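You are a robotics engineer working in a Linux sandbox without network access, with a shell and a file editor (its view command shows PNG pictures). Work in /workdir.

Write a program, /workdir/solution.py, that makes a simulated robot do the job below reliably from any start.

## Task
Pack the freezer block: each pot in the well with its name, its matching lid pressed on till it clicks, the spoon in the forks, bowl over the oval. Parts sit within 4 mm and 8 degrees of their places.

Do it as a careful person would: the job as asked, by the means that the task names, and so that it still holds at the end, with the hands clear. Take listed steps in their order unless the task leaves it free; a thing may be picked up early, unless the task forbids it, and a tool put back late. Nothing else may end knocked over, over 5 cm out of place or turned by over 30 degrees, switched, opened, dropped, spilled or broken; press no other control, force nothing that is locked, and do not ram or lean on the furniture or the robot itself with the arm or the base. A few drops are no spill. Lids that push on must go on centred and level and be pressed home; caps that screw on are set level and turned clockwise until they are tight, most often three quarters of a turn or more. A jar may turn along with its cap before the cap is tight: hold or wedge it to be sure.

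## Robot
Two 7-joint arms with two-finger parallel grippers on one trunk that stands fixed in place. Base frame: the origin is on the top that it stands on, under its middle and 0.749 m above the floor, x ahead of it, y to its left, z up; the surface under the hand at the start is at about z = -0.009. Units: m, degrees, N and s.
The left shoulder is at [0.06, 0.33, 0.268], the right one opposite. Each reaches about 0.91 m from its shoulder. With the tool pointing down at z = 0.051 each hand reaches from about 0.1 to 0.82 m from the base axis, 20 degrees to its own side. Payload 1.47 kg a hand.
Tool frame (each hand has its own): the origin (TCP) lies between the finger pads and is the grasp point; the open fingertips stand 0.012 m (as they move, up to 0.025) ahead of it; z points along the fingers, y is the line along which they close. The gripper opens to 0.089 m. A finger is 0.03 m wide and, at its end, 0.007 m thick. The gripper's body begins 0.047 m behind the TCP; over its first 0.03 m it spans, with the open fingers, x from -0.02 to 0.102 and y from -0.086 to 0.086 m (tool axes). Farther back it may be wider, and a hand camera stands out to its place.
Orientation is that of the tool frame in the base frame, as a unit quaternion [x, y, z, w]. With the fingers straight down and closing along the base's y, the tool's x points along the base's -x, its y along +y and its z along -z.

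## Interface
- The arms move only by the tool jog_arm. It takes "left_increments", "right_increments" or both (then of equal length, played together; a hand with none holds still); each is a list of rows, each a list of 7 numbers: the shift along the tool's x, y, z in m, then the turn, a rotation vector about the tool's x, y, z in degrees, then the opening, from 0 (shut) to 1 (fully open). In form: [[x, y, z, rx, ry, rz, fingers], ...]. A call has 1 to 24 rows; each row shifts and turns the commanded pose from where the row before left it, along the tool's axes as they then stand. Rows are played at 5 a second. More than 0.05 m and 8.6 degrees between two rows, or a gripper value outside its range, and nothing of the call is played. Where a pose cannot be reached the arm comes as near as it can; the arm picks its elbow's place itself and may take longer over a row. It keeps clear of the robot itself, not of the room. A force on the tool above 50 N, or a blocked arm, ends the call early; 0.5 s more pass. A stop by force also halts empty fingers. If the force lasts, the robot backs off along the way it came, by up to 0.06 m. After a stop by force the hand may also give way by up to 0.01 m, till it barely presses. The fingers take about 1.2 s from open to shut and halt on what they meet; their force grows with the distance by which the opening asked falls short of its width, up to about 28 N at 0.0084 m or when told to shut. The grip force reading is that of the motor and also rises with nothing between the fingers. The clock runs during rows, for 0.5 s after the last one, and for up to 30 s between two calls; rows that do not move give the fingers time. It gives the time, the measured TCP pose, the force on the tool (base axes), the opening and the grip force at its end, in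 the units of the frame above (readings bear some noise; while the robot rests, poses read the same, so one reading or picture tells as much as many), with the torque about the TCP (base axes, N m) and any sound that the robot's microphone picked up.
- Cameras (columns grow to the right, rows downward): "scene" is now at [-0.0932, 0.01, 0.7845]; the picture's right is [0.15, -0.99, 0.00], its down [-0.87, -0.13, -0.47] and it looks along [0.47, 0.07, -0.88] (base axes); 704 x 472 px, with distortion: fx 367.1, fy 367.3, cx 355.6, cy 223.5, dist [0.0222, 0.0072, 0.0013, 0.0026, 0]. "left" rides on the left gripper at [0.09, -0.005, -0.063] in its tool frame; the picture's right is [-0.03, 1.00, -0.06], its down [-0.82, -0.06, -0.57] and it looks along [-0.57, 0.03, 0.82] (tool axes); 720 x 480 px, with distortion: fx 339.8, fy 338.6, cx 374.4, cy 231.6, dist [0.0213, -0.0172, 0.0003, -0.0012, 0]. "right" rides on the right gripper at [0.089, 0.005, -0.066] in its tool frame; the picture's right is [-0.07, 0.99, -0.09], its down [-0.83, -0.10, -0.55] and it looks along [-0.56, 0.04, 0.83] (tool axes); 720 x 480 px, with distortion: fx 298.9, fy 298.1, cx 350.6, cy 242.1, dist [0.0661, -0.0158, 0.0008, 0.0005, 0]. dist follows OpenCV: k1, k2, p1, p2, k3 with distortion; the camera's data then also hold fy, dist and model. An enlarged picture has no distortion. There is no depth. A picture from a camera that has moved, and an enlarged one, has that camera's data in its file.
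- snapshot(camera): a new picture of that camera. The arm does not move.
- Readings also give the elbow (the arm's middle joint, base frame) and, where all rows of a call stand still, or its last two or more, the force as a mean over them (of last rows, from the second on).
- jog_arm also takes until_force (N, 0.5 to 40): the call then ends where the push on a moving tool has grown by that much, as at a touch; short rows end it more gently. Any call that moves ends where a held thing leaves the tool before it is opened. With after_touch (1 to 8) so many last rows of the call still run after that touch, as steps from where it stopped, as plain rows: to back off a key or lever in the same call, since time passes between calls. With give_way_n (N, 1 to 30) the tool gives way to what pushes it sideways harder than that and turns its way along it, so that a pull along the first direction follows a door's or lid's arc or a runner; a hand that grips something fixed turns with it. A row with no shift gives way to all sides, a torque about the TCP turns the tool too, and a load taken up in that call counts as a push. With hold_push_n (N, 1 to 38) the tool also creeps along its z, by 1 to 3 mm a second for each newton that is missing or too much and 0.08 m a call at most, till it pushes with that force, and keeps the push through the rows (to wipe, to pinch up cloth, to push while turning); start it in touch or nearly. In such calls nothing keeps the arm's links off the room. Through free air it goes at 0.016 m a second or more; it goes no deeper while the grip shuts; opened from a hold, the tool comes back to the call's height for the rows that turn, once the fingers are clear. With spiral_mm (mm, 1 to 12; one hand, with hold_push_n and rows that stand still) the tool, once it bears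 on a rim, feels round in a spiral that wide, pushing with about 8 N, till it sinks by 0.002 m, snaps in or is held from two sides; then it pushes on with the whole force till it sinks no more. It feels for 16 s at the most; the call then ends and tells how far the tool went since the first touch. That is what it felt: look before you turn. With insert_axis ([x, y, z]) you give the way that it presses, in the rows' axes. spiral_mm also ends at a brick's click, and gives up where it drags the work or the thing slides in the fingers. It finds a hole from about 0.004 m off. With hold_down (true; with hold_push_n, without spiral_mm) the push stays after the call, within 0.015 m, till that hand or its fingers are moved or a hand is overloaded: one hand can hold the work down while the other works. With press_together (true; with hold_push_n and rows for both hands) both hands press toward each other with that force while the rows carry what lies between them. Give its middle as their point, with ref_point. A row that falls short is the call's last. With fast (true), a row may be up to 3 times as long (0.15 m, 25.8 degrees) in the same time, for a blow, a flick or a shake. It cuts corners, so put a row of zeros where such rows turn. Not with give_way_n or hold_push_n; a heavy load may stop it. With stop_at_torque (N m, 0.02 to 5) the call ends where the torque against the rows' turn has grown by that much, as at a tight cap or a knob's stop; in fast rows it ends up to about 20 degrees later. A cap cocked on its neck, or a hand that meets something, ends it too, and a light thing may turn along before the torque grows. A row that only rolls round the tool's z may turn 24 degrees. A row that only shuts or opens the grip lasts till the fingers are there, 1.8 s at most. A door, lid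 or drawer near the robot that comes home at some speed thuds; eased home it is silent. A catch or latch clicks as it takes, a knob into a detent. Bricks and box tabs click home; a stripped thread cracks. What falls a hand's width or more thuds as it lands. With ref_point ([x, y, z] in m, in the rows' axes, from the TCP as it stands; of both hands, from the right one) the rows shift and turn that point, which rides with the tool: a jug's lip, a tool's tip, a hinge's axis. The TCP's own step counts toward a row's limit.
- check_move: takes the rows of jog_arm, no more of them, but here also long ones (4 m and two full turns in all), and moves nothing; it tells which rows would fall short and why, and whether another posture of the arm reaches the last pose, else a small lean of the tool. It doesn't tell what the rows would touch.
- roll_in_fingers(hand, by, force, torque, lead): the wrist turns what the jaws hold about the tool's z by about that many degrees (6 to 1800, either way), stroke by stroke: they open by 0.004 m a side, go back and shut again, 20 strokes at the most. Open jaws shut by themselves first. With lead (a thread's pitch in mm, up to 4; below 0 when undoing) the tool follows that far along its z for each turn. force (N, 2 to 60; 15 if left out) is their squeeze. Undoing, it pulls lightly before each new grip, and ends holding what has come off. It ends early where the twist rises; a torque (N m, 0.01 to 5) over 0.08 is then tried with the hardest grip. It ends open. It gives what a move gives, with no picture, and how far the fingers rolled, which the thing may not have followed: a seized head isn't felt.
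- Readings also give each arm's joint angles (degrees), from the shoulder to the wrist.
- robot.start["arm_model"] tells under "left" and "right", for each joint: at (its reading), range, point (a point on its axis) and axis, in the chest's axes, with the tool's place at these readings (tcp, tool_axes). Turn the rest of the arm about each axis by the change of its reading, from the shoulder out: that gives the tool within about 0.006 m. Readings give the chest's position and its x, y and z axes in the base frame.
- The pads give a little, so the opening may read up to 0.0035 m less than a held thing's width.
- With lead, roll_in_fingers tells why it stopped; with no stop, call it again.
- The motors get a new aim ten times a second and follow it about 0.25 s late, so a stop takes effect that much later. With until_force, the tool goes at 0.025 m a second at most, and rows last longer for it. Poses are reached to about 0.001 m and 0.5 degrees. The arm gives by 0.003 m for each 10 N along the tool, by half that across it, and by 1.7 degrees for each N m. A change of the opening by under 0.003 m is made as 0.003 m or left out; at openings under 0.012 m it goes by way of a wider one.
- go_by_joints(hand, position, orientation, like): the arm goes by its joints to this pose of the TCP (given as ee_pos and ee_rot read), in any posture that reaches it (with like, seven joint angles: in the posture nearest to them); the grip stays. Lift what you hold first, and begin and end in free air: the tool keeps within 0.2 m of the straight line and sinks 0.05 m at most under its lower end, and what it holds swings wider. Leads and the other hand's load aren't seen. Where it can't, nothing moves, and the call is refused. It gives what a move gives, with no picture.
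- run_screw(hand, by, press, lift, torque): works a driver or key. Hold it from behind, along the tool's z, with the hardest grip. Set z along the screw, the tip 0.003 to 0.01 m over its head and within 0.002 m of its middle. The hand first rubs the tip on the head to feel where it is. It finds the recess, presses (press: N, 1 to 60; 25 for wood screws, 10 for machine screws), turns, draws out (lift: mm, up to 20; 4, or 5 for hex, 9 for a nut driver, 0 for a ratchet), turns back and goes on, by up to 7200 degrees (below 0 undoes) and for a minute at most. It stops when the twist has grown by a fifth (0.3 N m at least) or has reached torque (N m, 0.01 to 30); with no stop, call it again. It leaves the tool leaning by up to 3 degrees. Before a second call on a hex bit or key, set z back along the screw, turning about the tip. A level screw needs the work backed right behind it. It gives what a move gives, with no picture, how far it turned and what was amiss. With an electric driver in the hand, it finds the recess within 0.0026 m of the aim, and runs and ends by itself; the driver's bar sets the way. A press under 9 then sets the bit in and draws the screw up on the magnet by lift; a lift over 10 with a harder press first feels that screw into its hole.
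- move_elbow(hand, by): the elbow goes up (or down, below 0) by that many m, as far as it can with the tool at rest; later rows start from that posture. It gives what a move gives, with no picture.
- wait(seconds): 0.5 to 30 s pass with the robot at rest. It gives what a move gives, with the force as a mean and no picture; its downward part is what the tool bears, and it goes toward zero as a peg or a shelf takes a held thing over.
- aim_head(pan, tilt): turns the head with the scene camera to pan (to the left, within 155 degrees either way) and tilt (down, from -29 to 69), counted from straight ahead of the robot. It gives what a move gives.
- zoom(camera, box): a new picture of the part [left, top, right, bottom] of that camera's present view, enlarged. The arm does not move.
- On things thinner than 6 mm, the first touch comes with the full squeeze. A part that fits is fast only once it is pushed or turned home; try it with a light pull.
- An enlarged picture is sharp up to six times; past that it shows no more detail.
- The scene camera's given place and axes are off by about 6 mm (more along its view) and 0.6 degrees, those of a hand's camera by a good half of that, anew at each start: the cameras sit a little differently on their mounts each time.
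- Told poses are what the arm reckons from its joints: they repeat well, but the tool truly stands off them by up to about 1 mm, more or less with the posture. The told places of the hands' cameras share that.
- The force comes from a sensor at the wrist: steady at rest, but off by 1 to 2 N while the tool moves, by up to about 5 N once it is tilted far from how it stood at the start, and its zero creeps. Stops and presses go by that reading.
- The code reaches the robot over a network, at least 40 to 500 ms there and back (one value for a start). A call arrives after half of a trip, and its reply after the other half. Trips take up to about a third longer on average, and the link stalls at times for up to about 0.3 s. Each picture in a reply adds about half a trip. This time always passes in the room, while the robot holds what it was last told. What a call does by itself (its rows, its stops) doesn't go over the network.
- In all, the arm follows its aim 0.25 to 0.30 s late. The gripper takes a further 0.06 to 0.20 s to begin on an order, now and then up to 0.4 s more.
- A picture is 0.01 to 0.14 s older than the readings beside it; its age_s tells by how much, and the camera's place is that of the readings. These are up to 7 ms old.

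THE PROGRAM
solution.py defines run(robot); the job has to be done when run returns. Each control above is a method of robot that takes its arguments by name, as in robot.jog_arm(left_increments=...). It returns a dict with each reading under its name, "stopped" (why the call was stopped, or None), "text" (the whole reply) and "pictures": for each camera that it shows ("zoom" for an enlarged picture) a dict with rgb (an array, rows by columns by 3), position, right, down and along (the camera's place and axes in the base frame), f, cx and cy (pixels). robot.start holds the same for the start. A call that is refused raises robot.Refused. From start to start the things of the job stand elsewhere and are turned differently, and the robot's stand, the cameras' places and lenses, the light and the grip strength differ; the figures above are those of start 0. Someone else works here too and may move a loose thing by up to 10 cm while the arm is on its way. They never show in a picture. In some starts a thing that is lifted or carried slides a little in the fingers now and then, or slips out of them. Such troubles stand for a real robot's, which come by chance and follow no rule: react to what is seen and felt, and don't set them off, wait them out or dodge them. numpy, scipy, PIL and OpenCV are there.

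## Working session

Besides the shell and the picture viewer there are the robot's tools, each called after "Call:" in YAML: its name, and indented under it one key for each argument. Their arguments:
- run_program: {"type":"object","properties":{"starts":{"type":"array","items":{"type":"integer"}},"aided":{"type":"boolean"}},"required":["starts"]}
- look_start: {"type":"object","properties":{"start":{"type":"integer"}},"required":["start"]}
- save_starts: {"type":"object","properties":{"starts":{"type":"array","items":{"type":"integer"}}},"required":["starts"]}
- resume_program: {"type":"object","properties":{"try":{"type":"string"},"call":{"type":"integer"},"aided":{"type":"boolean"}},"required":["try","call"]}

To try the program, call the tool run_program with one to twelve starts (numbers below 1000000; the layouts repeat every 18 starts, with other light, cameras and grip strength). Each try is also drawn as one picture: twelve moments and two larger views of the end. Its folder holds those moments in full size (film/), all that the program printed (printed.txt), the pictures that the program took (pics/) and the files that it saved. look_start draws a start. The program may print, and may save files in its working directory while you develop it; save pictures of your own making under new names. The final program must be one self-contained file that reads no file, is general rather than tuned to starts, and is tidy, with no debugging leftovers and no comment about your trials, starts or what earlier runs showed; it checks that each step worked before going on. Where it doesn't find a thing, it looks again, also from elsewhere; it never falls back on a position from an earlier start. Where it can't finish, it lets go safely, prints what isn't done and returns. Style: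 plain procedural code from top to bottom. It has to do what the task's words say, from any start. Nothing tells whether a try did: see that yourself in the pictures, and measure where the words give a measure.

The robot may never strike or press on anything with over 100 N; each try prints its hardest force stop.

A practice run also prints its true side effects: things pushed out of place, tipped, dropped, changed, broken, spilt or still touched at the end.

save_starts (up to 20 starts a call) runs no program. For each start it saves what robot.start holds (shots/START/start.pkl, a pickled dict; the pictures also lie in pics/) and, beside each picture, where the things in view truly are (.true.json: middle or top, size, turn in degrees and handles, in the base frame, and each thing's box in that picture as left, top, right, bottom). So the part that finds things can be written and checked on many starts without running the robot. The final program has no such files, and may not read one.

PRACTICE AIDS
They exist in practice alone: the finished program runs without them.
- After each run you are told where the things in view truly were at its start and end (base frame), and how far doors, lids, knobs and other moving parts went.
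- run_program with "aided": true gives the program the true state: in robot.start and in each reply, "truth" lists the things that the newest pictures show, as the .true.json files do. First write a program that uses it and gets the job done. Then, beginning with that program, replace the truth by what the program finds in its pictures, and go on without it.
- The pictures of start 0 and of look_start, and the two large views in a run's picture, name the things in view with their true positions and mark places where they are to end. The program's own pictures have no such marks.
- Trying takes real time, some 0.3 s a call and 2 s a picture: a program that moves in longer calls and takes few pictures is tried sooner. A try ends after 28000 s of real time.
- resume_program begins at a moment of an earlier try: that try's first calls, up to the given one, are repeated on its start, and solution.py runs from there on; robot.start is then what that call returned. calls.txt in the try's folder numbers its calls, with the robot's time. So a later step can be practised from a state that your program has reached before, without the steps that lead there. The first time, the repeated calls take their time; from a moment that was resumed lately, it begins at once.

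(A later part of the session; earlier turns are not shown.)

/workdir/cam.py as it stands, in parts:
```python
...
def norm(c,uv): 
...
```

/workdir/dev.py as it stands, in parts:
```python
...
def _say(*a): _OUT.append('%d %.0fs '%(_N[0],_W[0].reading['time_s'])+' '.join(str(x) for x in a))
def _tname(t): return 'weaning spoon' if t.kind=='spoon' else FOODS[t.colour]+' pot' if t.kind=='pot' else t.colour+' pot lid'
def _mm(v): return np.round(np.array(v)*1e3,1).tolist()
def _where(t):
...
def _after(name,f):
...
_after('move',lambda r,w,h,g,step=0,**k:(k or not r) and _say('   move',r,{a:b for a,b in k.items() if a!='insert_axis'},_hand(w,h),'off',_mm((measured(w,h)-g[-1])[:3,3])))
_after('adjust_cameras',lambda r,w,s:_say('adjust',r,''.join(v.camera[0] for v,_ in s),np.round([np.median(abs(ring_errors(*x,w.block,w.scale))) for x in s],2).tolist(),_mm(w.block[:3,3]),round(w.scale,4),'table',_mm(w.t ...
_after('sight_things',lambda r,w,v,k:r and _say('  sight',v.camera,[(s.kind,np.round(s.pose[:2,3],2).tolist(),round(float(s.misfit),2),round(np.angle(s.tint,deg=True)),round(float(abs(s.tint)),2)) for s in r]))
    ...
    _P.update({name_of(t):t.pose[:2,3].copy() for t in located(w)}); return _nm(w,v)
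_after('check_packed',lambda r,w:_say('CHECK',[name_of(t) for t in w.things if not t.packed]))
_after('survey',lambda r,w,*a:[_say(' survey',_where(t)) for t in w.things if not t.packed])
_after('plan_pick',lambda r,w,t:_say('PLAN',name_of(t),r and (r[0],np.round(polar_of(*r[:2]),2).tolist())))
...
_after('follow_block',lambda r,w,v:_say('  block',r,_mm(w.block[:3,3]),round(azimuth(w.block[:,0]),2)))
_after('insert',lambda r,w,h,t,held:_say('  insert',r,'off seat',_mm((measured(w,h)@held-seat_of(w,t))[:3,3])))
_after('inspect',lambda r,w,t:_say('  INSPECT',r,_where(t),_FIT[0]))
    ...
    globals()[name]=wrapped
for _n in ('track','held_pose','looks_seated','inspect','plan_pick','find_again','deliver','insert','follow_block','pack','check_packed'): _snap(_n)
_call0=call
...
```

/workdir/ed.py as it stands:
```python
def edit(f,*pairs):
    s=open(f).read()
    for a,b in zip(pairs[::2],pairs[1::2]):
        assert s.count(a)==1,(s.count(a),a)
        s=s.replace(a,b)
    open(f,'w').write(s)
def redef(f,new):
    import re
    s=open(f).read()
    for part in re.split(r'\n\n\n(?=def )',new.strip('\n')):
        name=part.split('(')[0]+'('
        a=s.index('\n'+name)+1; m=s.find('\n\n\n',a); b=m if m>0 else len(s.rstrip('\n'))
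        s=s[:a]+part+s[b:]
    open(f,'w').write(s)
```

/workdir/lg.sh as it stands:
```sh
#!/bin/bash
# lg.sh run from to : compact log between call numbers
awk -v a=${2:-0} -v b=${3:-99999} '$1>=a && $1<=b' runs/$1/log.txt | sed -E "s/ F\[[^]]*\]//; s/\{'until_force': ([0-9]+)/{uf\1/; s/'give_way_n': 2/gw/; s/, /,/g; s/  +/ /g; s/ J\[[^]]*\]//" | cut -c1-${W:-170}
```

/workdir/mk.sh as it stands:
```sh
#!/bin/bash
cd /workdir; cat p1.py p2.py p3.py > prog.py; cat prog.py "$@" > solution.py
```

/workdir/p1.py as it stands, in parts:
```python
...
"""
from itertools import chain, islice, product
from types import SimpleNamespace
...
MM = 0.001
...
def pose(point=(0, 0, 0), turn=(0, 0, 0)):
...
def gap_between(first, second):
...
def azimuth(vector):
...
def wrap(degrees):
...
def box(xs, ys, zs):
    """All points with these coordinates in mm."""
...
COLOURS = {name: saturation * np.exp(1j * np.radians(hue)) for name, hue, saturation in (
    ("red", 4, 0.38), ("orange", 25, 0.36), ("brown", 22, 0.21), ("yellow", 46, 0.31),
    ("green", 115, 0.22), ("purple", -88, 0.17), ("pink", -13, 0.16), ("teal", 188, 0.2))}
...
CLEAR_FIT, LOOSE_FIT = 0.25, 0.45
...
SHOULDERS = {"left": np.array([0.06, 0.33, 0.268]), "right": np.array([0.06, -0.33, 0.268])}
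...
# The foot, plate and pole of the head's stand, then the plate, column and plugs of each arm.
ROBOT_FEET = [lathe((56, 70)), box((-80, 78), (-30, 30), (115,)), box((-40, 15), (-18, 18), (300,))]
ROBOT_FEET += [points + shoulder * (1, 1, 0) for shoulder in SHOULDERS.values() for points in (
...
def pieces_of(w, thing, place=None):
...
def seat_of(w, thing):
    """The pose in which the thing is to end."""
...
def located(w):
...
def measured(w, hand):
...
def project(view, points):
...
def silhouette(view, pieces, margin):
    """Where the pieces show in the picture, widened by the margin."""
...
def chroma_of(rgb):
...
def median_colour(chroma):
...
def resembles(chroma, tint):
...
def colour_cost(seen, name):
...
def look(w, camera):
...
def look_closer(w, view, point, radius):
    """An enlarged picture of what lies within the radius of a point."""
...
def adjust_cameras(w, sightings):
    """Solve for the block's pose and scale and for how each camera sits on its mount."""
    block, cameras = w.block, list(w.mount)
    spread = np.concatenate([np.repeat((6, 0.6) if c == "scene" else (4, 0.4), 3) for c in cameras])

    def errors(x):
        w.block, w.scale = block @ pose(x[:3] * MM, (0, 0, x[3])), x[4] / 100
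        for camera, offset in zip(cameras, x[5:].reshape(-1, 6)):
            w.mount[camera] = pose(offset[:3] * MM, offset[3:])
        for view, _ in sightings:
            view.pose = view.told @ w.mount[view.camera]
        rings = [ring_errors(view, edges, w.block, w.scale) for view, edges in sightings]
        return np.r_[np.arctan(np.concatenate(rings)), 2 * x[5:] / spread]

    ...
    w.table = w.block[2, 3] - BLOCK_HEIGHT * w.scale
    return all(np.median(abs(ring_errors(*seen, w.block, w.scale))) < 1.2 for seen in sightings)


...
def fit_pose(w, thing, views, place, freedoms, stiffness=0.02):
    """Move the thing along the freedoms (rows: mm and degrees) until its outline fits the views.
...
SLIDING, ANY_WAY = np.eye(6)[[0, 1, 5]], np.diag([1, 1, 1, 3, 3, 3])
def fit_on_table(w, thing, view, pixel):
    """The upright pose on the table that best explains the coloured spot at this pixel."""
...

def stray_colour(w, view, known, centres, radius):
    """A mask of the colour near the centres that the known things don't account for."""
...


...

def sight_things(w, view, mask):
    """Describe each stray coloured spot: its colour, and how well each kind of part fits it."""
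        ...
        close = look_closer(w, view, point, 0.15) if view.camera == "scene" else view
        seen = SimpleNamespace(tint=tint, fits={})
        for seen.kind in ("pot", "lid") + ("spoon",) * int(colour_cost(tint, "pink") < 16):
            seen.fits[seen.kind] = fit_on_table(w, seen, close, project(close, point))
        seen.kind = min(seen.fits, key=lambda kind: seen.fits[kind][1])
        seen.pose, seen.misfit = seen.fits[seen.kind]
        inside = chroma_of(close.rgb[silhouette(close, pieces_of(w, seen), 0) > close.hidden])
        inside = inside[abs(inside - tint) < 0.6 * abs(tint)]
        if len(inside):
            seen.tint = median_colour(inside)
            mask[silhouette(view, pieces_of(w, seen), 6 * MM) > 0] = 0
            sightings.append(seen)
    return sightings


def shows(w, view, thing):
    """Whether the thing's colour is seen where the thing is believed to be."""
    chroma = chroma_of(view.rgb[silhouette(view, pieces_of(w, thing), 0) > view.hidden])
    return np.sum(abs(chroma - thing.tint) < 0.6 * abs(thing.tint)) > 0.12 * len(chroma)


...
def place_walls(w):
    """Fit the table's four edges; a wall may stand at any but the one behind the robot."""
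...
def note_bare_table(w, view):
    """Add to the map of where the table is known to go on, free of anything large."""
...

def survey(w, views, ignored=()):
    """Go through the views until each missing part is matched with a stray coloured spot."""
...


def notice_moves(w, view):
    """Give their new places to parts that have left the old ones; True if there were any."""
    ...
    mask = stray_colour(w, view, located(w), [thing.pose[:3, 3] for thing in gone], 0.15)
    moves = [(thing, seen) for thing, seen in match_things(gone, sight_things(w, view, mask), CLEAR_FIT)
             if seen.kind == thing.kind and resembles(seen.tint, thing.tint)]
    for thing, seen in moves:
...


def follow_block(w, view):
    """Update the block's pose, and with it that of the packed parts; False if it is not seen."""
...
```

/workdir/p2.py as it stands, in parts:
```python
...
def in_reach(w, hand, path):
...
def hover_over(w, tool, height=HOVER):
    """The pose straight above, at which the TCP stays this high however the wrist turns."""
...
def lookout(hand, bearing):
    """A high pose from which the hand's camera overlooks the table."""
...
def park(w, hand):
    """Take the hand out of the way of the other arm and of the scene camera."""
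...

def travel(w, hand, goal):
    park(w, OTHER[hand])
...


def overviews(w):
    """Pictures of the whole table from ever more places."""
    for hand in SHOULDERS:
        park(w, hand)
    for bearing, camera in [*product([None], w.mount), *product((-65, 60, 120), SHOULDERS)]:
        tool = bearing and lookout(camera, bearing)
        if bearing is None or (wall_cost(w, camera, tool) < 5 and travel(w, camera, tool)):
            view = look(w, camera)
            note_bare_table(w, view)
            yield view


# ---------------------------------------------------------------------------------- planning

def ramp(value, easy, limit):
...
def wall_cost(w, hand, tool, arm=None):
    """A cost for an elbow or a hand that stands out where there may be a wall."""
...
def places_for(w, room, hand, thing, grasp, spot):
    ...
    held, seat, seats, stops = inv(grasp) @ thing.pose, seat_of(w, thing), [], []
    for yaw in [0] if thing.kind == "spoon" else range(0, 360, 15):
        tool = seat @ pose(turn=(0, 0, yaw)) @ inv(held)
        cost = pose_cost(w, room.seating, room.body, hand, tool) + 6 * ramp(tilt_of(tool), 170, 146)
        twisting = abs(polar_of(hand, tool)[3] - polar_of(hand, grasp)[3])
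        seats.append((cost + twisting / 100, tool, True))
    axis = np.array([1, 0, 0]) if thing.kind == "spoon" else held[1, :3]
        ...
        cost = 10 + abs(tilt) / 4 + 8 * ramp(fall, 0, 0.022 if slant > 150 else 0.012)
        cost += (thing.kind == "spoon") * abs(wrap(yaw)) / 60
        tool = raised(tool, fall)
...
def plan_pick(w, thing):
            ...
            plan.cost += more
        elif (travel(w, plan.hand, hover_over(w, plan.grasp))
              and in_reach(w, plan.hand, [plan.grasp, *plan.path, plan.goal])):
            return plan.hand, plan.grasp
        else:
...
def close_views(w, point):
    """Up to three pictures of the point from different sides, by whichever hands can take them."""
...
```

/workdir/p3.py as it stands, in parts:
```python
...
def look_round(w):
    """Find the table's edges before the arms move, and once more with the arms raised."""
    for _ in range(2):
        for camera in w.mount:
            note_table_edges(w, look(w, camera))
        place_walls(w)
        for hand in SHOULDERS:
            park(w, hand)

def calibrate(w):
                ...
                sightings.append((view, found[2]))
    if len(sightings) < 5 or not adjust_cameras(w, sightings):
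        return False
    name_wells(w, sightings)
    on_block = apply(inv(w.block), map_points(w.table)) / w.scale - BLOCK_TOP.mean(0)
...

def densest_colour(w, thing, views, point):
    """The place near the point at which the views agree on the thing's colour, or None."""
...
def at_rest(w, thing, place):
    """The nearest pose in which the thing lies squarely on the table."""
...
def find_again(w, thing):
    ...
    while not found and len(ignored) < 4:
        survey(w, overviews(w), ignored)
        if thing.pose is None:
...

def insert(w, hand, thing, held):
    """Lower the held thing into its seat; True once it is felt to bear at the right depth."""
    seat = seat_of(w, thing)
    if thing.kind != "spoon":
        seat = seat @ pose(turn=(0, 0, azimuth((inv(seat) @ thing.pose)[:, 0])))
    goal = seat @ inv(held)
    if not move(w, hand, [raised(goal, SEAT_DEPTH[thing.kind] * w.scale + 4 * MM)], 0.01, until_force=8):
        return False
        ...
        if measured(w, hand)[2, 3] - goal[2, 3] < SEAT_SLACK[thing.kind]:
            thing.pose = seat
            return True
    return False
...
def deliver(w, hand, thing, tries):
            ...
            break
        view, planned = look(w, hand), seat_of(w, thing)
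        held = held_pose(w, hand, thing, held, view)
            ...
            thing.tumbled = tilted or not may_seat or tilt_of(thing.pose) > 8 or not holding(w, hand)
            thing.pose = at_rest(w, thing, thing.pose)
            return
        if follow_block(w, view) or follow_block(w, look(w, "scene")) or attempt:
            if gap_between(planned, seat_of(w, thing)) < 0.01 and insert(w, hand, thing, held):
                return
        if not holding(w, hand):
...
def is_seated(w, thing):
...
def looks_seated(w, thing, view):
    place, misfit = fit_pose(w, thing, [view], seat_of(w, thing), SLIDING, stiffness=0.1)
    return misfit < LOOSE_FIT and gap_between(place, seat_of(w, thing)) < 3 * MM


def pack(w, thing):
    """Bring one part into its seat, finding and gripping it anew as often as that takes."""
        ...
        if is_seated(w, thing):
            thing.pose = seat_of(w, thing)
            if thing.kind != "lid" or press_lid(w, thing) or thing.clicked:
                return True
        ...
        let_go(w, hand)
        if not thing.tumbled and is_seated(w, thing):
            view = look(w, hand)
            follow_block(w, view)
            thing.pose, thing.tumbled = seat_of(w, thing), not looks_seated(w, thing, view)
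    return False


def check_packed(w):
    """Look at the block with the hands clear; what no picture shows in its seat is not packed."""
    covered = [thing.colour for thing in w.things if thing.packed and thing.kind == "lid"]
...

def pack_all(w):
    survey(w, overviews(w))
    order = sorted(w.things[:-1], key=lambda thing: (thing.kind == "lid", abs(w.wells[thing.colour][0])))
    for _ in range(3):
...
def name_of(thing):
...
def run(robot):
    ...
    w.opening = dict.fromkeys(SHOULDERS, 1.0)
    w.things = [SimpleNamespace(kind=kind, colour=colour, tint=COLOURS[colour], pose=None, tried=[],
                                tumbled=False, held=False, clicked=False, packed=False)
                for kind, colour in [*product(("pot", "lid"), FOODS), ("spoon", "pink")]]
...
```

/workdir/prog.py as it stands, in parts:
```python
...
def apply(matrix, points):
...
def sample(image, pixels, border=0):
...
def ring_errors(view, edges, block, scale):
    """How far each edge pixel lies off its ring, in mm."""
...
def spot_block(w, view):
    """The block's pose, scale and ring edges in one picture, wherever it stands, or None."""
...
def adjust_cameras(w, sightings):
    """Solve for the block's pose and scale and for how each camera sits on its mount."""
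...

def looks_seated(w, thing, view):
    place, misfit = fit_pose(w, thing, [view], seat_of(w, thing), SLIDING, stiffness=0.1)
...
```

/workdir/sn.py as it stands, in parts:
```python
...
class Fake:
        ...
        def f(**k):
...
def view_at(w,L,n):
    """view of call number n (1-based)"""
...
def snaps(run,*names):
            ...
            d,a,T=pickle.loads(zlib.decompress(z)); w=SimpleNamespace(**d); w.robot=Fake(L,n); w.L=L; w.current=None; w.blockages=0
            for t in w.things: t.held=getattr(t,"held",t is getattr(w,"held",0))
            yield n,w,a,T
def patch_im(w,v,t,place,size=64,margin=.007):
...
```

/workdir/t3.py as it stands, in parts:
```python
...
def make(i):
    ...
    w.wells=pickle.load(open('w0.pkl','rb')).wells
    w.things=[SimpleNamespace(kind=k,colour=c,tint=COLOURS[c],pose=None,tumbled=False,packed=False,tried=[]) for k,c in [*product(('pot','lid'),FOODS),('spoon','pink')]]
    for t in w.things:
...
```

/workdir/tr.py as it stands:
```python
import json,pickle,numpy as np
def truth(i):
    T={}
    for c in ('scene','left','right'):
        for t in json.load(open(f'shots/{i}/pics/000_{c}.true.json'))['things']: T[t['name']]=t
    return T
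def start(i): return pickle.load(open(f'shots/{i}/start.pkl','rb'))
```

View /workdir/v/a.png

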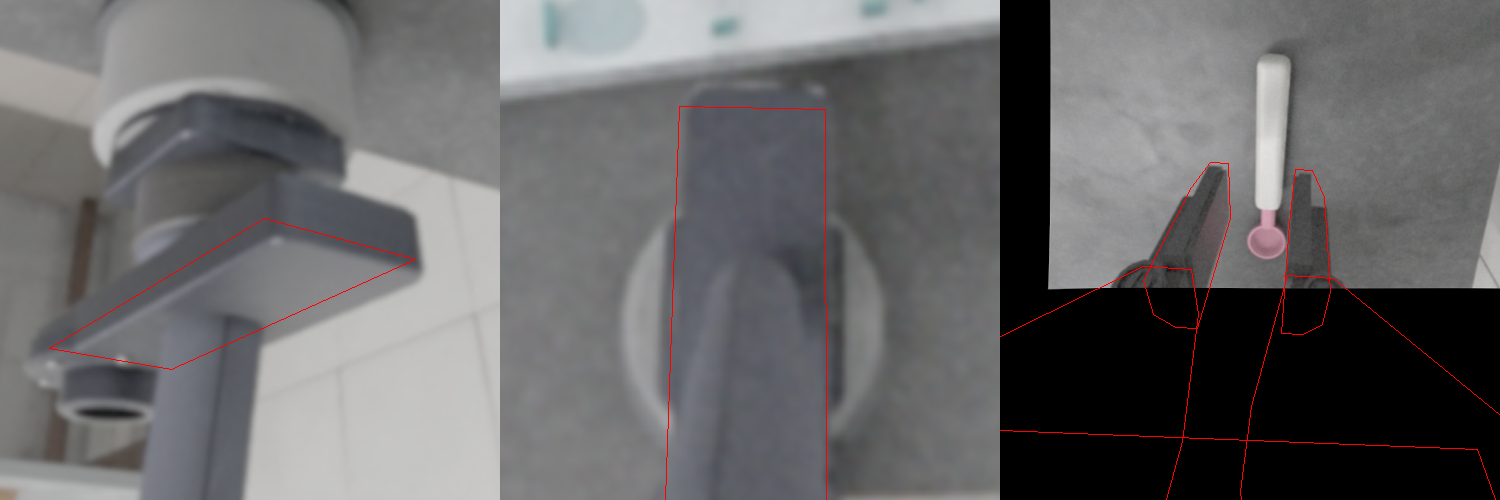

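```bash
cd /workdir && cat > q.py <<'E'
from ed import *
edit('p1.py','box((-80, 78), (-30, 30), (115,))','box((-80, 74), (-26, 26), (107,))',
'''        seen = SimpleNamespace(tint=tint, fits={})
        for seen.kind in ("pot", "lid") + ("spoon",) * int(colour_cost(tint, "pink") < 16):
            seen.fits[seen.kind] = fit_on_table(w, seen, close, project(close, point))
        seen.kind = min(seen.fits, key=lambda kind: seen.fits[kind][1])
        seen.pose, seen.misfit = seen.fits[seen.kind]
        inside = chroma_of(close.rgb[silhouette(close, pieces_of(w, seen), 0) > close.hidden])
        inside = inside[abs(inside - tint) < 0.6 * abs(tint)]
        if len(inside):
            seen.tint = median_colour(inside)
            mask[silhouette(view, pieces_of(w, seen), 6 * MM) > 0] = 0
            sightings.append(seen)
''','''        seen = SimpleNamespace(tint=tint, fits={}, camera=view.camera, checked=False)
        for seen.kind in ("pot", "lid") + ("spoon",) * int(colour_cost(tint, "pink") < 9):
            seen.fits[seen.kind] = fit_on_table(w, seen, close, project(close, point))
        conclude(w, seen, [close])
        mask[silhouette(view, pieces_of(w, seen), 6 * MM) > 0] = 0
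        sightings.append(seen)
''','def sight_things(','''def conclude(w, seen, views):
    """Give a sighting the kind that fits best, and its colour where glare dulls that least."""
    seen.kind = min(seen.fits, key=lambda kind: seen.fits[kind][1])
    seen.pose, seen.misfit = seen.fits[seen.kind]
    inside = np.concatenate([chroma_inside(w, view, seen) for view in views])
    inside = inside[(abs(inside) > 0.1) & (abs(np.angle(inside / seen.tint, deg=True)) < 20)]
    if len(inside):
        seen.tint = median_colour(inside[abs(inside) >= np.percentile(abs(inside), 60)])


def sight_things(''','def stray_colour(','''def chroma_inside(w, view, thing):
    return chroma_of(view.rgb[silhouette(view, pieces_of(w, thing), 0) > view.hidden])


def stray_colour(''','chroma = chroma_of(view.rgb[silhouette(view, pieces_of(w, thing), 0) > view.hidden])\n','chroma = chroma_inside(w, view, thing)\n')
redef('p1.py','''
def match_things(things, sightings):
    """Pairs of a thing and the sighting that has its colour and its outline."""
    costs = np.full((len(things), len(sightings)), 40.0)
    for (row, thing), (column, seen) in product(enumerate(things), enumerate(sightings)):
        if thing.kind in seen.fits:
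            misfit = seen.fits[thing.kind][1]
            outline = 30 * np.tanh(2 * misfit) + 8 * np.log(misfit / seen.misfit)
            costs[row, column] = min(40, colour_cost(seen.tint, thing.colour) + outline)
    return [(things[row], sightings[column]) for row, column in zip(*linear_sum_assignment(costs))
            if costs[row, column] < 40]
''')
edit('p1.py','''match_things(gone, sight_things(w, view, mask), CLEAR_FIT)
             if seen.kind == thing.kind and resembles(seen.tint, thing.tint)]''','''match_things(gone, sight_things(w, view, mask))
             if seen.kind == thing.kind and seen.misfit < CLEAR_FIT]''')
s=open('p1.py').read(); a=s.index('def survey('); b=s.index('def notice_moves('); open('p1.py','w').write(s[:a]+s[b:])
edit('p3.py','def densest_colour(','''def check_closely(w, matches):
    """Look from nearby at doubtful matches, and at all others of their hue; True if there were any."""
    doubts = [seen.tint for thing, seen in matches if seen.camera != "scene" or seen.misfit > CLEAR_FIT / 2
              or (seen.kind, min(COLOURS, key=partial(colour_cost, seen.tint))) != (thing.kind, thing.colour)]
    unchecked = [seen for _, seen in matches
                 if not seen.checked and any(abs(np.angle(np.divide(doubts, seen.tint), deg=True)) < 12)]
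    for seen in unchecked:
        views, seen.checked = close_views(w, seen.pose[:3, 3]), True
        for seen.kind, (place, misfit) in seen.fits.items():
            seen.fits[seen.kind] = fit_pose(w, seen, views, place, SLIDING) if views else (place, 2 * misfit)
        if views:
            conclude(w, seen, views)
    return bool(unchecked)


def survey(w, ignored=()):
    """Look over the table until each missing part is matched with a stray coloured spot."""
    wanted, sightings, matches = [thing for thing in w.things if thing.pose is None], [], []

    def settled():
        return len(wanted) == sum(thing.tumbled or seen.fits[thing.kind][1] < CLEAR_FIT for thing, seen in matches)

    for view in chain(overviews(w), [None]):
        if view:
            known = [*located(w), *ignored, *(seen for seen in sightings if seen.misfit < CLEAR_FIT)]
            fresh = sight_things(w, view, stray_colour(w, view, known, list(SHOULDERS.values()), 0.82))
            ranked, sightings = sorted(sightings + fresh, key=lambda seen: seen.misfit - seen.checked), []
            for seen in ranked:
                if all(gap_between(seen.pose, other.pose) > 0.04 for other in sightings):
                    sightings.append(seen)
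        matches = match_things(wanted, sightings)
        while (settled() or not view) and check_closely(w, [pair for pair in matches if not pair[0].tumbled]):
            matches = match_things(wanted, sightings)
        if settled():
            break
    for thing, seen in matches:
        thing.pose, misfit = seen.fits[thing.kind]
        thing.tumbled = thing.tumbled or misfit > CLEAR_FIT
        thing.tint = thing.tint if thing.tumbled else seen.tint
    place_walls(w)


def densest_colour(''','survey(w, overviews(w), ignored)','survey(w, ignored)','    survey(w, overviews(w))\n','    survey(w)\n',
'''def insert(w, hand, thing, held):
    """Lower the held thing into its seat; True once it is felt to bear at the right depth."""
    seat = seat_of(w, thing)
    if thing.kind != "spoon":
        seat = seat @ pose(turn=(0, 0, azimuth((inv(seat) @ thing.pose)[:, 0])))
    goal = seat @ inv(held)
''','''def insert(w, hand, thing, goal):
    """Lower the held thing into its seat; True once the hand has got down to the goal."""
''','            thing.pose = seat\n','            thing.pose = seat_of(w, thing)\n',
'view, planned = look(w, hand), seat_of(w, thing)','view, on_block = look(w, hand), inv(w.block) @ goal @ held',
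'''            if gap_between(planned, seat_of(w, thing)) < 0.01 and insert(w, hand, thing, held):
''','''            corrected = w.block @ on_block @ inv(held)
            if norm((corrected - goal)[:2, 3]) < 0.012 and insert(w, hand, thing, corrected):
''','''            thing.pose = at_rest(w, thing, thing.pose)
''','''            thing.pose, thing.regrips = at_rest(w, thing, thing.pose), thing.regrips + 1
''','''tried=[],
                                tumbled''','''tried=[],
                                regrips=0, tumbled''')
edit('p1.py','from itertools','from functools import partial\nfrom itertools')
edit('p2.py','''    for yaw in [0] if thing.kind == "spoon" else range(0, 360, 15):
        tool = seat @ pose(turn=(0, 0, yaw)) @ inv(held)
''','''    for roll, yaw in product((0, -6, 6), [0]) if thing.kind == "spoon" else product([0], range(0, 360, 15)):
        tool = seat @ pose(turn=(roll, 0, yaw)) @ inv(held)
''','(cost + twisting / 100, tool, True)','(cost + abs(roll) + twisting / 100, tool, True)',
'        cost += (thing.kind == "spoon") * abs(wrap(yaw)) / 60','        cost += 20 * thing.regrips + (thing.kind == "spoon") * abs(wrap(yaw)) / 60')
redef('p2.py','''
def overviews(w):
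    """Pictures of the whole table from ever more places."""
    for bearing, camera in [*product([None], w.mount), *product((-65, 60, 120), SHOULDERS)]:
        if bearing is None:
            park_both(w)
        else:
            tool = lookout(camera, bearing)
            if wall_cost(w, camera, tool) > 5 or not travel(w, camera, tool):
                continue
        view = look(w, camera)
        note_bare_table(w, view)
        yield view
''')
edit('p2.py','def travel(','''def park_both(w):
    for hand in sorted(SHOULDERS, key=lambda hand: w.aim[hand][2, 3]):
        park(w, hand)


def travel(''')
s=open('p3.py').read()
import re
s=re.sub(r'for hand in SHOULDERS:\n +park\(w, hand\)','park_both(w)',s); open('p3.py','w').write(s)
edit('dev.py',"lambda r,w,h,t,held:_say('  insert',r,'off seat',_mm((measured(w,h)@held-seat_of(w,t))[:3,3]))","lambda r,w,h,t,g:_say('  insert',r,'off seat',_mm((measured(w,h)-g)[:3,3]))",
"_after('survey'","_after('conclude',lambda r,w,s,v:s.checked and _say('  CLOSE',len(v),s.kind,_mm(s.pose[:2,3]),{k:round(float(f[1]),2) for k,f in s.fits.items()},round(np.angle(s.tint,deg=True)),round(float(abs(s.tint)),2)))\n_after('survey'")
edit('t3.py','tried=[])','tried=[],regrips=0)')
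edit('sn.py','for t in w.things: t.held','for t in w.things: t.regrips=getattr(t,"regrips",0); t.held')
E
python3 q.py; ./mk.sh dev.py; python3 t3.py v/a.png 4 5 17; for r in 0 4 5 9 11; do echo == $r; W=140 ./lg.sh 018_start$r 0 400 | grep -E "STOP|INSPECT|MOVED|DRIFT|REFUSED|press False|insert False|looks False|pick False|block False"| head -12; done;  cat runs/018_start{0,5,9,11}/log.txt | grep looks | awk '{print $4,$5$6,$9,$NF}' | tr -d '[' | awk -F'[ ,]' '{d=sqrt($2*$2+$3*$3); if(d>1.6||$NF>.25) printf "%s %s %.1f %s; ",$1,$5,d,$NF}'
```

```text
4 pL0:0+0+0^39 pL0:0+0+0^39 pL0:0+0+0^39 pL-10:3+1+0^63 pR-20:3+3+0^72 pR0:0+0+1^39 lR0:0+0+0^72 lL0:0+0+0^72 lL0:0+0+0^72 lL0:2+1+0^78 lL0:0+0+0^72 lL0:0+0+0^72 sR-10:1+11+0RELAY^13 24 1830
5 pR10:1+1+0^36 pL0:0+0+1^36 pL0:0+0+0^36 pL0:0+0+0^36 pL0:0+1+0^65 pL0:0+2+0^65 lR0:0+0+0^65 lR-10:4+1+0^65 lR0:0+1+0^65 lR-10:1+1+0^71 lR-20:4+3+0^71 sR-27:10+7+0^71 23 1843
17 pL0:0+0+0^39 pR-27:7+5+0^39 pL0:0+0+0^39 pL0:1+0+0^39 pL0:0+0+0^53 pR0:2+0+0^53 lL0:0+0+1^72 lR0:0+0+0^72 lR0:0+0+0^72 lR-10:1+1+0^72 lR0:5+0+0^72 lL-27:4+5+0^72 sR0:1+4+1^53 23 1830
== 0
79 116s pick False left [283.4,522.8,43.2] w37.2
88 132s INSPECT True tomato pot [345.0,480.8,13.9] tilt 0.0 TUMBLED err [-0.0,-0.2,-0.1] truetilt 0 0.06
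132 215s STOP stopped in row 22 (left hand): the held thing left the tool; the commanded pose is now the measured one
141 231s INSPECT True beetroot pot [462.6,59.0,13.9] tilt 0.0 TUMBLED err [0.6,-0.0,-0.1] truetilt 0 0.06
159 267s REFUSED go_by_joints it found no way there; nothing moved
159 267s REFUSED go_by_joints it found no way there; nothing moved
175 303s STOP stopped in row 5 (left hand): it sank and bears again,or is held from two sides; the commanded pose is now the measured one
331 622s REFUSED go_by_joints it found no way there; nothing moved
331 622s REFUSED go_by_joints it found no way there; nothing moved
331 622s REFUSED go_by_joints it found no way there; nothing moved
331 622s REFUSED go_by_joints it found no way there; nothing moved
331 622s REFUSED go_by_joints it found no way there; nothing moved
== 4
127 174s STOP stopped in row 20 (left hand): the held thing left the tool; the commanded pose is now the measured one
137 189s INSPECT True beetroot pot [395.1,28.5,16.8] tilt 0.0 TUMBLED err [0.1,0.5,-0.2] truetilt 0 0.16
191 285s STOP stopped in row 5 (right hand): it sank and bears again,or is held from two sides; the commanded pose is now the measured one
== 5
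94 117s REFUSED go_by_joints it found no way there; nothing moved
165 225s STOP stopped in row 5 (left hand): it sank and bears again,or is held from two sides; the commanded pose is now the measured one
336 488s DRIFT right 0.17 overhang -0.36 [30,-45,52,167,43,54,-26]
338 490s DRIFT right 0.15 overhang -0.38 [28,-38,58,168,48,45,-27]
339 493s DRIFT right 0.13 overhang -0.40 [28,-31,59,169,46,38,-26]
341 496s DRIFT right 0.16 overhang -0.34 [33,-48,46,165,38,59,-24]
== 9
320 559s looks False [-4.8,19.8,0.0] spoon [265.6,-227.6,28.2] tilt 0.0 err [-0.4,-0.6,0.2] truetilt 0 yawerr -0.1 0.61
333 588s INSPECT True spoon [267.1,-227.0,28.2] tilt 0.0 TUMBLED err [1.1,-0.0,0.2] truetilt 0 yawerr 1.3 1.06
== 11
104 140s STOP stopped in row 5 (left hand): it sank and bears again,or is held from two sides; the commanded pose is now the measured one
142 203s STOP stopped in row 5 (left hand): it sank and bears again,or is held from two sides; the commanded pose is now the measured one
161 237s STOP stopped in row 5 (left hand): it sank and bears again,or is held from two sides; the commanded pose is now the measured one
323 518s STOP stopped (right hand): the arm was blocked (arm near the robot's body); the commanded pose is now the measured one
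344 572s looks False [-0.7,2.2,0.0] spoon [439.5,87.7,27.9] tilt 0.0 err [0.5,-0.3,0.9] truetilt 0 yawerr -0.8 0.62
353 588s INSPECT True spoon [439.0,88.9,27.9] tilt 0.0 TUMBLED err [0.0,0.9,0.9] truetilt 0 yawerr -0.8 1.67
True lid 2.7 0.08; True lid 1.7 0.09; True lid 2.7 0.09; False 265.6 20.4 0.61; True lid 2.0 0.09; True lid 2.3 0.12; False 439.5 2.3 0.62; True 439.8 1.6 0.08; 
```

```bash
cd /workdir && grep -E "^(32[1-6]) " runs/018_start11/log.txt | cut -c1-200; grep -E "^(159|33[1-4]) " runs/018_start0/log.txt | grep -v REFUSED| cut -c1-190; for x in "11 99 106" "11 139 143" "11 158 162" "5 161 166" "4 187 192" "0 171 176"; do set -- $x; W=140 ./lg.sh 018_start$1 $2 $3 | grep -E "held|block|uf9" | sed -E 's/(left|right) \[[^]]*\]//'; done
```

```text
323 518s    STOP stopped (right hand): the arm was blocked (arm near the robot's body); the commanded pose is now the measured one
323 518s   SWING FAILED [130.15, 0.3, 0.17, 35.03, 0.0, -20.0, 0.0] right [67.1, -71.3, 176.7] w13.7 F[0.3, -0.2, 0.6] J[92, -17, 3, 142, -6, 80, -3]
326 521s PLAN spoon ('right', [133.04, 0.32, 0.03, 32.14, 0.0, -27.0, 0.0])
159 267s   SWING FAILED [77.63, 0.48, 0.17, -107.63, 0.0, -20.0, 0.0] right [378.3, 70.4, 150.4] w62.5 F[-0.1, 0.0, 0.1] J[46, 13, 6, 115, -2, 53, 5]
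159 267s   SWING FAILED [78.37, 0.46, 0.17, 61.63, 0.0, 20.0, 0.0] right [378.3, 70.4, 150.4] w62.5 F[-0.1, 0.0, 0.1] J[46, 13, 6, 115, -2, 53, 5]
331 622s   SWING FAILED [-79.73, 0.5, 0.15, 119.73, -0.0, -10.0, -0.0] left [405.3, 236.1, 488.0] w14.5 F[-0.5, -0.2, -0.8] J[18, -26, 1, 103, -7, 92, 28]
331 622s   SWING FAILED [-74.98, 0.49, 0.17, 104.98, -0.0, -20.0, -0.0] left [405.3, 236.1, 488.0] w14.5 F[-0.5, -0.2, -0.8] J[18, -26, 1, 103, -7, 92, 28]
331 622s   SWING FAILED [-74.98, 0.49, 0.17, 104.98, -0.0, -20.0, -0.0] left [405.3, 236.1, 488.0] w14.5 F[-0.5, -0.2, -0.8] J[18, -26, 1, 103, -7, 92, 28]
331 622s   SWING FAILED [-79.73, 0.5, 0.15, 119.73, -0.0, -10.0, -0.0] left [405.3, 236.1, 488.0] w14.5 F[-0.5, -0.2, -0.8] J[18, -26, 1, 103, -7, 92, 28]
331 622s   SWING FAILED [-74.98, 0.49, 0.17, 104.98, -0.0, -20.0, -0.0] left [405.3, 236.1, 488.0] w14.5 F[-0.5, -0.2, -0.8] J[18, -26, 1, 103, -7, 92, 28]
331 622s   SWING FAILED [-74.98, 0.49, 0.17, -75.02, -0.0, 20.0, -0.0] left [405.3, 236.1, 488.0] w14.5 F[-0.5, -0.2, -0.8] J[18, -26, 1, 103, -7, 92, 28]
331 622s   SWING FAILED [-79.73, 0.5, 0.15, 119.73, -0.0, -10.0, -0.0] left [405.3, 236.1, 488.0] w14.5 F[-0.5, -0.2, -0.8] J[18, -26, 1, 103, -7, 92, 28]
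332 627s   SWING FAILED [-82.3, 0.48, 0.15, 162.3, 0.0, -10.0, 0.0] left [392.0, 185.9, 440.0] w14.5 F[-0.5, -0.3, -0.6] J[29, -25, 0, 108, -8, 90, 48]
332 627s   SWING FAILED [-82.3, 0.48, 0.15, 162.3, 0.0, -10.0, 0.0] left [392.0, 185.9, 440.0] w14.5 F[-0.5, -0.3, -0.6] J[29, -25, 0, 108, -8, 90, 48]
334 630s PLAN lentil lid ('left', [-71.57, 0.51, 0.02, 91.57, -0.0, -27.0, -0.0])
101 133s held [-0.3,-0.2,29.4] change [-0.3,-0.6,1.0] 0.6 carrot pot [403.3,-65.8,56.7] tilt 0.4 err [-0.7,0.2,-0.3] truetilt 0 0.03
101 133s block True [374.4,14.0,21.2] 136.91
103 137s move False {uf9,gw}  w47.1 off [0.4,0.3,15.2]
104 140s STOP stopped in row 5 (left hand): it sank and bears again,or is held from two sides; the commanded pose is now the measured one
105 141s move True {uf9,gw}  w47.1 off [0.1,0.0,3.8]
139 196s held [-0.6,-0.1,28.8] change [0.1,-0.6,0.7] 0.6 pumpkin pot [456.2,-9.2,56.1] tilt 0.6 err [0.2,0.8,0.1] truetilt 0 0.03
139 196s block True [374.4,14.3,21.2] 136.91
141 200s move False {uf9,gw}  w47.5 off [-0.2,-0.3,15.8]
142 203s STOP stopped in row 5 (left hand): it sank and bears again,or is held from two sides; the commanded pose is now the measured one
143 205s move False {uf9,gw}  w47.5 off [0.1,0.0,4.2]
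158 226s held [-0.9,-0.1,28.4] change [-0.0,0.1,0.3] 1.8 lentil pot [344.1,94.9,56.6] tilt 1.6 err [-0.9,-0.1,0.6] truetilt 0 0.04
158 226s block True [373.3,14.1,21.2] 136.96
160 230s move False {uf9,gw}  w47.5 off [-0.1,-0.0,15.7]
161 237s STOP stopped in row 5 (left hand): it sank and bears again,or is held from two sides; the commanded pose is now the measured one
162 239s move False {uf9,gw}  w47.5 off [0.2,-0.1,5.0]
162 218s held [-0.9,0.2,28.8] change [-0.8,-0.4,0.3] 1.4 lentil pot [163.3,-155.7,58.1] tilt 1.3 err [-0.7,2.3,-0.9] truetilt 0 0.1
162 218s block True [227.8,-96.9,22.0] -110.58
164 222s move False {uf9,gw}  w47.2 off [-0.6,0.6,15.9]
165 225s STOP stopped in row 5 (left hand): it sank and bears again,or is held from two sides; the commanded pose is now the measured one
166 226s move False {uf9,gw}  w47.2 off [0.0,-0.1,4.7]
188 274s held [-0.5,-0.6,29.5] change [-0.9,0.1,0.5] 1.6 lentil pot [209.4,-61.1,56.2] tilt 1.8 err [-0.6,-0.1,-0.8] truetilt 0 0.05
188 274s block True [239.7,30.3,17.9] -81.01
190 278s move False {uf9,gw}  w53.6 off [-0.5,-0.9,17.0]
191 285s STOP stopped in row 5 (right hand): it sank and bears again,or is held from two sides; the commanded pose is now the measured one
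192 287s move False {uf9,gw}  w53.6 off [0.2,0.4,4.7]
172 290s held [4.5,-0.1,26.8] change [-0.6,-0.1,-1.2] 0.5 pumpkin pot [293.2,232.7,53.3] tilt 0.4 err [-0.8,0.7,1.3] truetilt 0 0.04
172 290s block True [335.3,151.1,14.9] -89.24
174 294s move False {uf9,gw}  w50.5 off [-0.2,0.4,18.0]
175 303s STOP stopped in row 5 (left hand): it sank and bears again,or is held from two sides; the commanded pose is now the measured one
176 304s move False {uf9,gw}  w50.5 off [0.8,-1.0,6.4]
```

```bash
cd /workdir && cat > q.py <<'E'
from sn import *
ims=[]
for run in ('018_start9','018_start11','018_start0'):
    for n,w,a,T in snaps(run,'looks_seated'):
        t=a[0]
        if t.kind=='spoon':
            v=view_at(w,w.L,n); ims.append(patch_im(w,v,t,seat_of(w,t),96)); p,m=fit_pose(w,t,[v],seat_of(w,t),SLIDING,.1); print(run,n,(p-seat_of(w,t))[:3,3]*1e3,m)
cv2.imwrite('v/a.png',np.vstack([np.hstack(ims[i:i+3]) for i in (0,3)]))
E
python3 q.py; grep -h adjust runs/018*/log.txt | cut -c1-110
```

```text
018_start9 320 [-4.84 19.76  0.  ] 0.6068655402829666
018_start9 336 [-0.4   0.73  0.  ] 0.07660437455905811
018_start11 344 [-0.66  2.24  0.  ] 0.6151653132231949
018_start11 356 [-1.26  0.99  0.  ] 0.07826904071076919
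018_start0 374 [-0.2   0.81  0.  ] 0.10562144067309137
018_start0 378 [0.09 0.08 0.  ] 0.0734264968850072
34 55s adjust True srrrrlllll [0.1, 0.37, 0.22, 0.24, 0.25, 0.26, 0.36, 0.18, 0.2, 0.23] [335.9, 151.5, 14.9] 
35 47s adjust True srrrrrlllll [0.12, 0.48, 0.96, 0.22, 0.27, 0.5, 0.41, 0.28, 0.61, 0.6, 0.32] [373.2, 14.2, 
37 46s adjust True srrrrrlllll [0.11, 0.12, 0.33, 0.23, 0.18, 0.27, 0.2, 0.27, 0.15, 0.21, 0.2] [241.6, 29.6, 
36 44s adjust True srrrrrlllll [0.1, 0.07, 0.18, 0.13, 0.09, 0.11, 0.12, 0.11, 0.11, 0.11, 0.12] [227.1, -97.6
32 40s adjust True srrrlllll [0.11, 0.14, 0.11, 0.09, 0.29, 1.03, 0.71, 0.92, 0.2] [360.7, 267.2, 16.8] 1.066 
30 46s adjust True srrrrrlll [0.09, 0.14, 0.09, 0.2, 0.11, 0.08, 0.09, 0.1, 0.1] [378.3, -236.0, 20.7] 1.0766 
```

View /workdir/v/a.png

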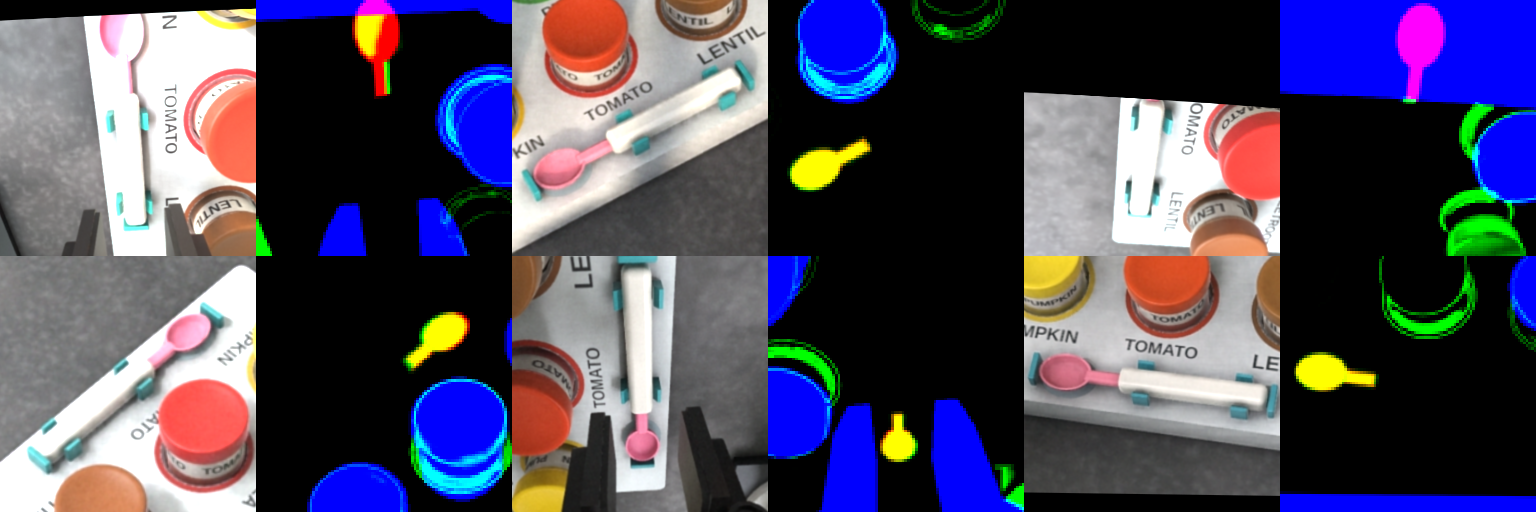

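```bash
cd /workdir && cat > t7.py <<'E'
from sn import *
import sys
from tr import truth
for run in sys.argv[1:]:
    n,w,a,T=next(snaps(run,'pack')); b=truth(int(run.split('start')[1]))['freezer block']
    ks=[k+1 for k in range(8,n) if w.L[k][0] in('snapshot','zoom')][1:]; ks=ks[:next(i for i,k in enumerate(ks) if i and w.L[k-1][1]['camera']=='scene')]
    for t in w.things: t.pose=None
    w.mount={c:np.eye(4) for c in w.mount}; w.block=None; S=[]
    for k in ks:
        v=view_at(w,w.L,k); f=spot_block(w,v)
        if f and w.block is None: w.block,w.scale=f[:2]
        if f: S.append((v,f[2]))
    ok=adjust_cameras(w,S); E=[ring_errors(v,e,w.block,w.scale) for v,e in S]
    print(run,ok,'err',(apply(w.block,(0,-.021*w.scale,0))[:2]-b['centre'][:2])*1e3,'top %.1f'%(1e3*(w.table-b['foot_top_z'][0])),'scale %.4f'%(w.scale-b['size'][0]/.24))
    print('   bias',np.array([np.median(e) for e in E]),'\n   mad ',np.array([np.median(abs(e-np.median(e))) for e in E]),'\n   white',[int(np.median(sample(v.rgb.min(-1),project(v,apply(w.block,box((-40,40),(-80,0),(0,))))[None]))) for v,e in S],[len(e) for e in E])
E
python3 t7.py 018_start{0,8,11} > a.txt & python3 t7.py 018_start{4,9}; wait; cat a.txt
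```

```text
018_start4 True err [0.27 0.13] top 0.1 scale -0.0043
   bias [-0.07 -0.09 -0.07 -0.09 -0.13 -0.07 -0.11 -0.12  0.01 -0.17 -0.16] 
   mad  [0.09 0.11 0.33 0.24 0.14 0.28 0.18 0.28 0.14 0.2  0.16] 
   white [178, 202, 202, 208, 213, 186, 225, 213, 233, 199, 205] [216, 199, 216, 197, 204, 216, 216, 216, 204, 216, 202]
018_start9 True err [-0.24  0.66] top -0.2 scale -0.0025
   bias [-0.05 -0.04 -0.07 -0.19 -0.11 -0.06 -0.06 -0.03 -0.06] 
   mad  [0.09 0.13 0.08 0.1  0.06 0.06 0.08 0.1  0.09] 
   white [189, 237, 237, 236, 236, 231, 234, 210, 219] [216, 191, 211, 211, 190, 184, 216, 216, 216]
018_start0 True err [0.4  0.24] top -0.6 scale 0.0049
   bias [-0.   -0.09 -0.07 -0.1  -0.08 -0.04 -0.08  0.02  0.05 -0.06] 
   mad  [0.1  0.36 0.23 0.25 0.22 0.26 0.35 0.19 0.18 0.21] 
   white [183, 218, 178, 194, 200, 202, 180, 188, 204, 188] [216, 200, 216, 216, 216, 198, 186, 194, 205, 178]
018_start8 True err [0.45 1.42] top -0.8 scale 0.0076
   bias [-0.06  0.07 -0.01  0.01 -0.11 -0.23 -0.08 -0.02 -0.12] 
   mad  [0.1  0.13 0.11 0.09 0.32 1.1  0.74 0.91 0.19] 
   white [207, 231, 208, 214, 234, 216, 229, 210, 233] [216, 202, 200, 216, 216, 216, 216, 216, 194]
018_start11 True err [-0.05 -0.03] top 1.1 scale 0.0011
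   bias [-0.02 -0.01  0.    0.04 -0.05 -0.11 -0.1  -0.22 -0.02 -0.12 -0.09] 
   mad  [0.11 0.49 0.95 0.2  0.28 0.49 0.42 0.24 0.62 0.6  0.33] 
   white [244, 230, 231, 231, 231, 232, 231, 224, 232, 232, 233] [216, 173, 197, 216, 203, 203, 216, 216, 207, 216, 216]
```

```bash
cd /workdir && cat > q.py <<'E'
from ed import *
edit('p1.py','''    """Solve for the block's pose and scale and for how each camera sits on its mount."""''','''    """Solve for the block's pose and scale and the cameras' mounts; gives the sightings that agree."""''',
'return all(np.median(abs(ring_errors(*seen, w.block, w.scale))) < 1.2 for seen in sightings)','return [seen for seen in sightings if np.median(abs(ring_errors(*seen, w.block, w.scale))) < 2]')
edit('p3.py','''    if len(sightings) < 5 or not adjust_cameras(w, sightings):
        return False
''','''    for _ in range(2):
        sightings = adjust_cameras(w, sightings)
        if len(sightings) < 4:
            return False
''','''        if not thing.tumbled and is_seated(w, thing):
            view = look(w, hand)
            follow_block(w, view)
            thing.pose, thing.tumbled = seat_of(w, thing), not looks_seated(w, thing, view)
''','''        if not thing.tumbled and is_seated(w, thing):
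            check_seats(w, [thing], [look(w, hand)])
''','''        check_packed(w)
''','''        topmost = {thing.colour: thing for thing in w.things if thing.packed}
        check_seats(w, list(topmost.values()), [])
''')
s=open('p3.py').read(); a=s.index('def check_packed('); b=s.index('def pack_all('); open('p3.py','w').write(s[:a]+s[b:])
edit('p3.py','def pack(w','''def check_seats(w, things, views):
    """Parts that neither these views nor further ones show in their seats must be found again."""
    for view in chain(views, (look_closer(w, view, w.block[:3, 3], 0.17) for view in overviews(w))):
        if follow_block(w, view):
            for thing in things:
                thing.pose = seat_of(w, thing)
            things = [thing for thing in things if not looks_seated(w, thing, view)]
        if not things:
            break
    for thing in things:
        thing.packed, thing.tumbled = False, True


def pack(w''','return misfit < LOOSE_FIT and gap_between(place, seat_of(w, thing)) < 3 * MM','return misfit < LOOSE_FIT and gap_between(place, seat_of(w, thing)) < 3.5 * MM')
edit('p2.py','cost + abs(roll) + twisting','cost + abs(roll) / 3 + twisting','''        elif (travel(w, plan.hand, hover_over(w, plan.grasp))
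              and in_reach(w, plan.hand, [plan.grasp, *plan.path, plan.goal])):
''','''        elif not travel(w, plan.hand, hover_over(w, plan.grasp)):
            plans = [other for other in plans if other.grasp is not plan.grasp]
        elif in_reach(w, plan.hand, [plan.grasp, *plan.path, plan.goal]):
''')
edit('dev.py',"_after('check_packed',lambda r,w:_say('CHECK',[name_of(t) for t in w.things if not t.packed]))","_after('check_seats',lambda r,w,T,v:v or _say('CHECK',[name_of(t) for t in w.things if not t.packed]))",",'check_packed'","","_say('adjust',r,","_say('adjust',len(r),")
E
python3 q.py; cat > x10.py <<'E'


_CHEAT={'pea pot':180,'tomato pot':85,'pea lid':180,'spoon':150}
_fa=find_again
def _flip(t): t.pose=t.pose@pose(turn=(180,0,0))
def find_again(w,t):
    r=_fa(w,t); n=name_of(t)
    if r and n in _CHEAT:
        if _T[_tname(t)]['tilt']>=_CHEAT[n]-5 or t.regrips>3: del _CHEAT[n]; _say('SPOILT',_where(t)); t.regrips=0
        else: _flip(t)
    return r
_pack=pack
def pack(w,t):
    if name_of(t) in _CHEAT: _flip(t); return _pack(w,t)
    return False
E
./mk.sh dev.py x10.py; python3 -c "import solution"
```

```text
(no output)
```

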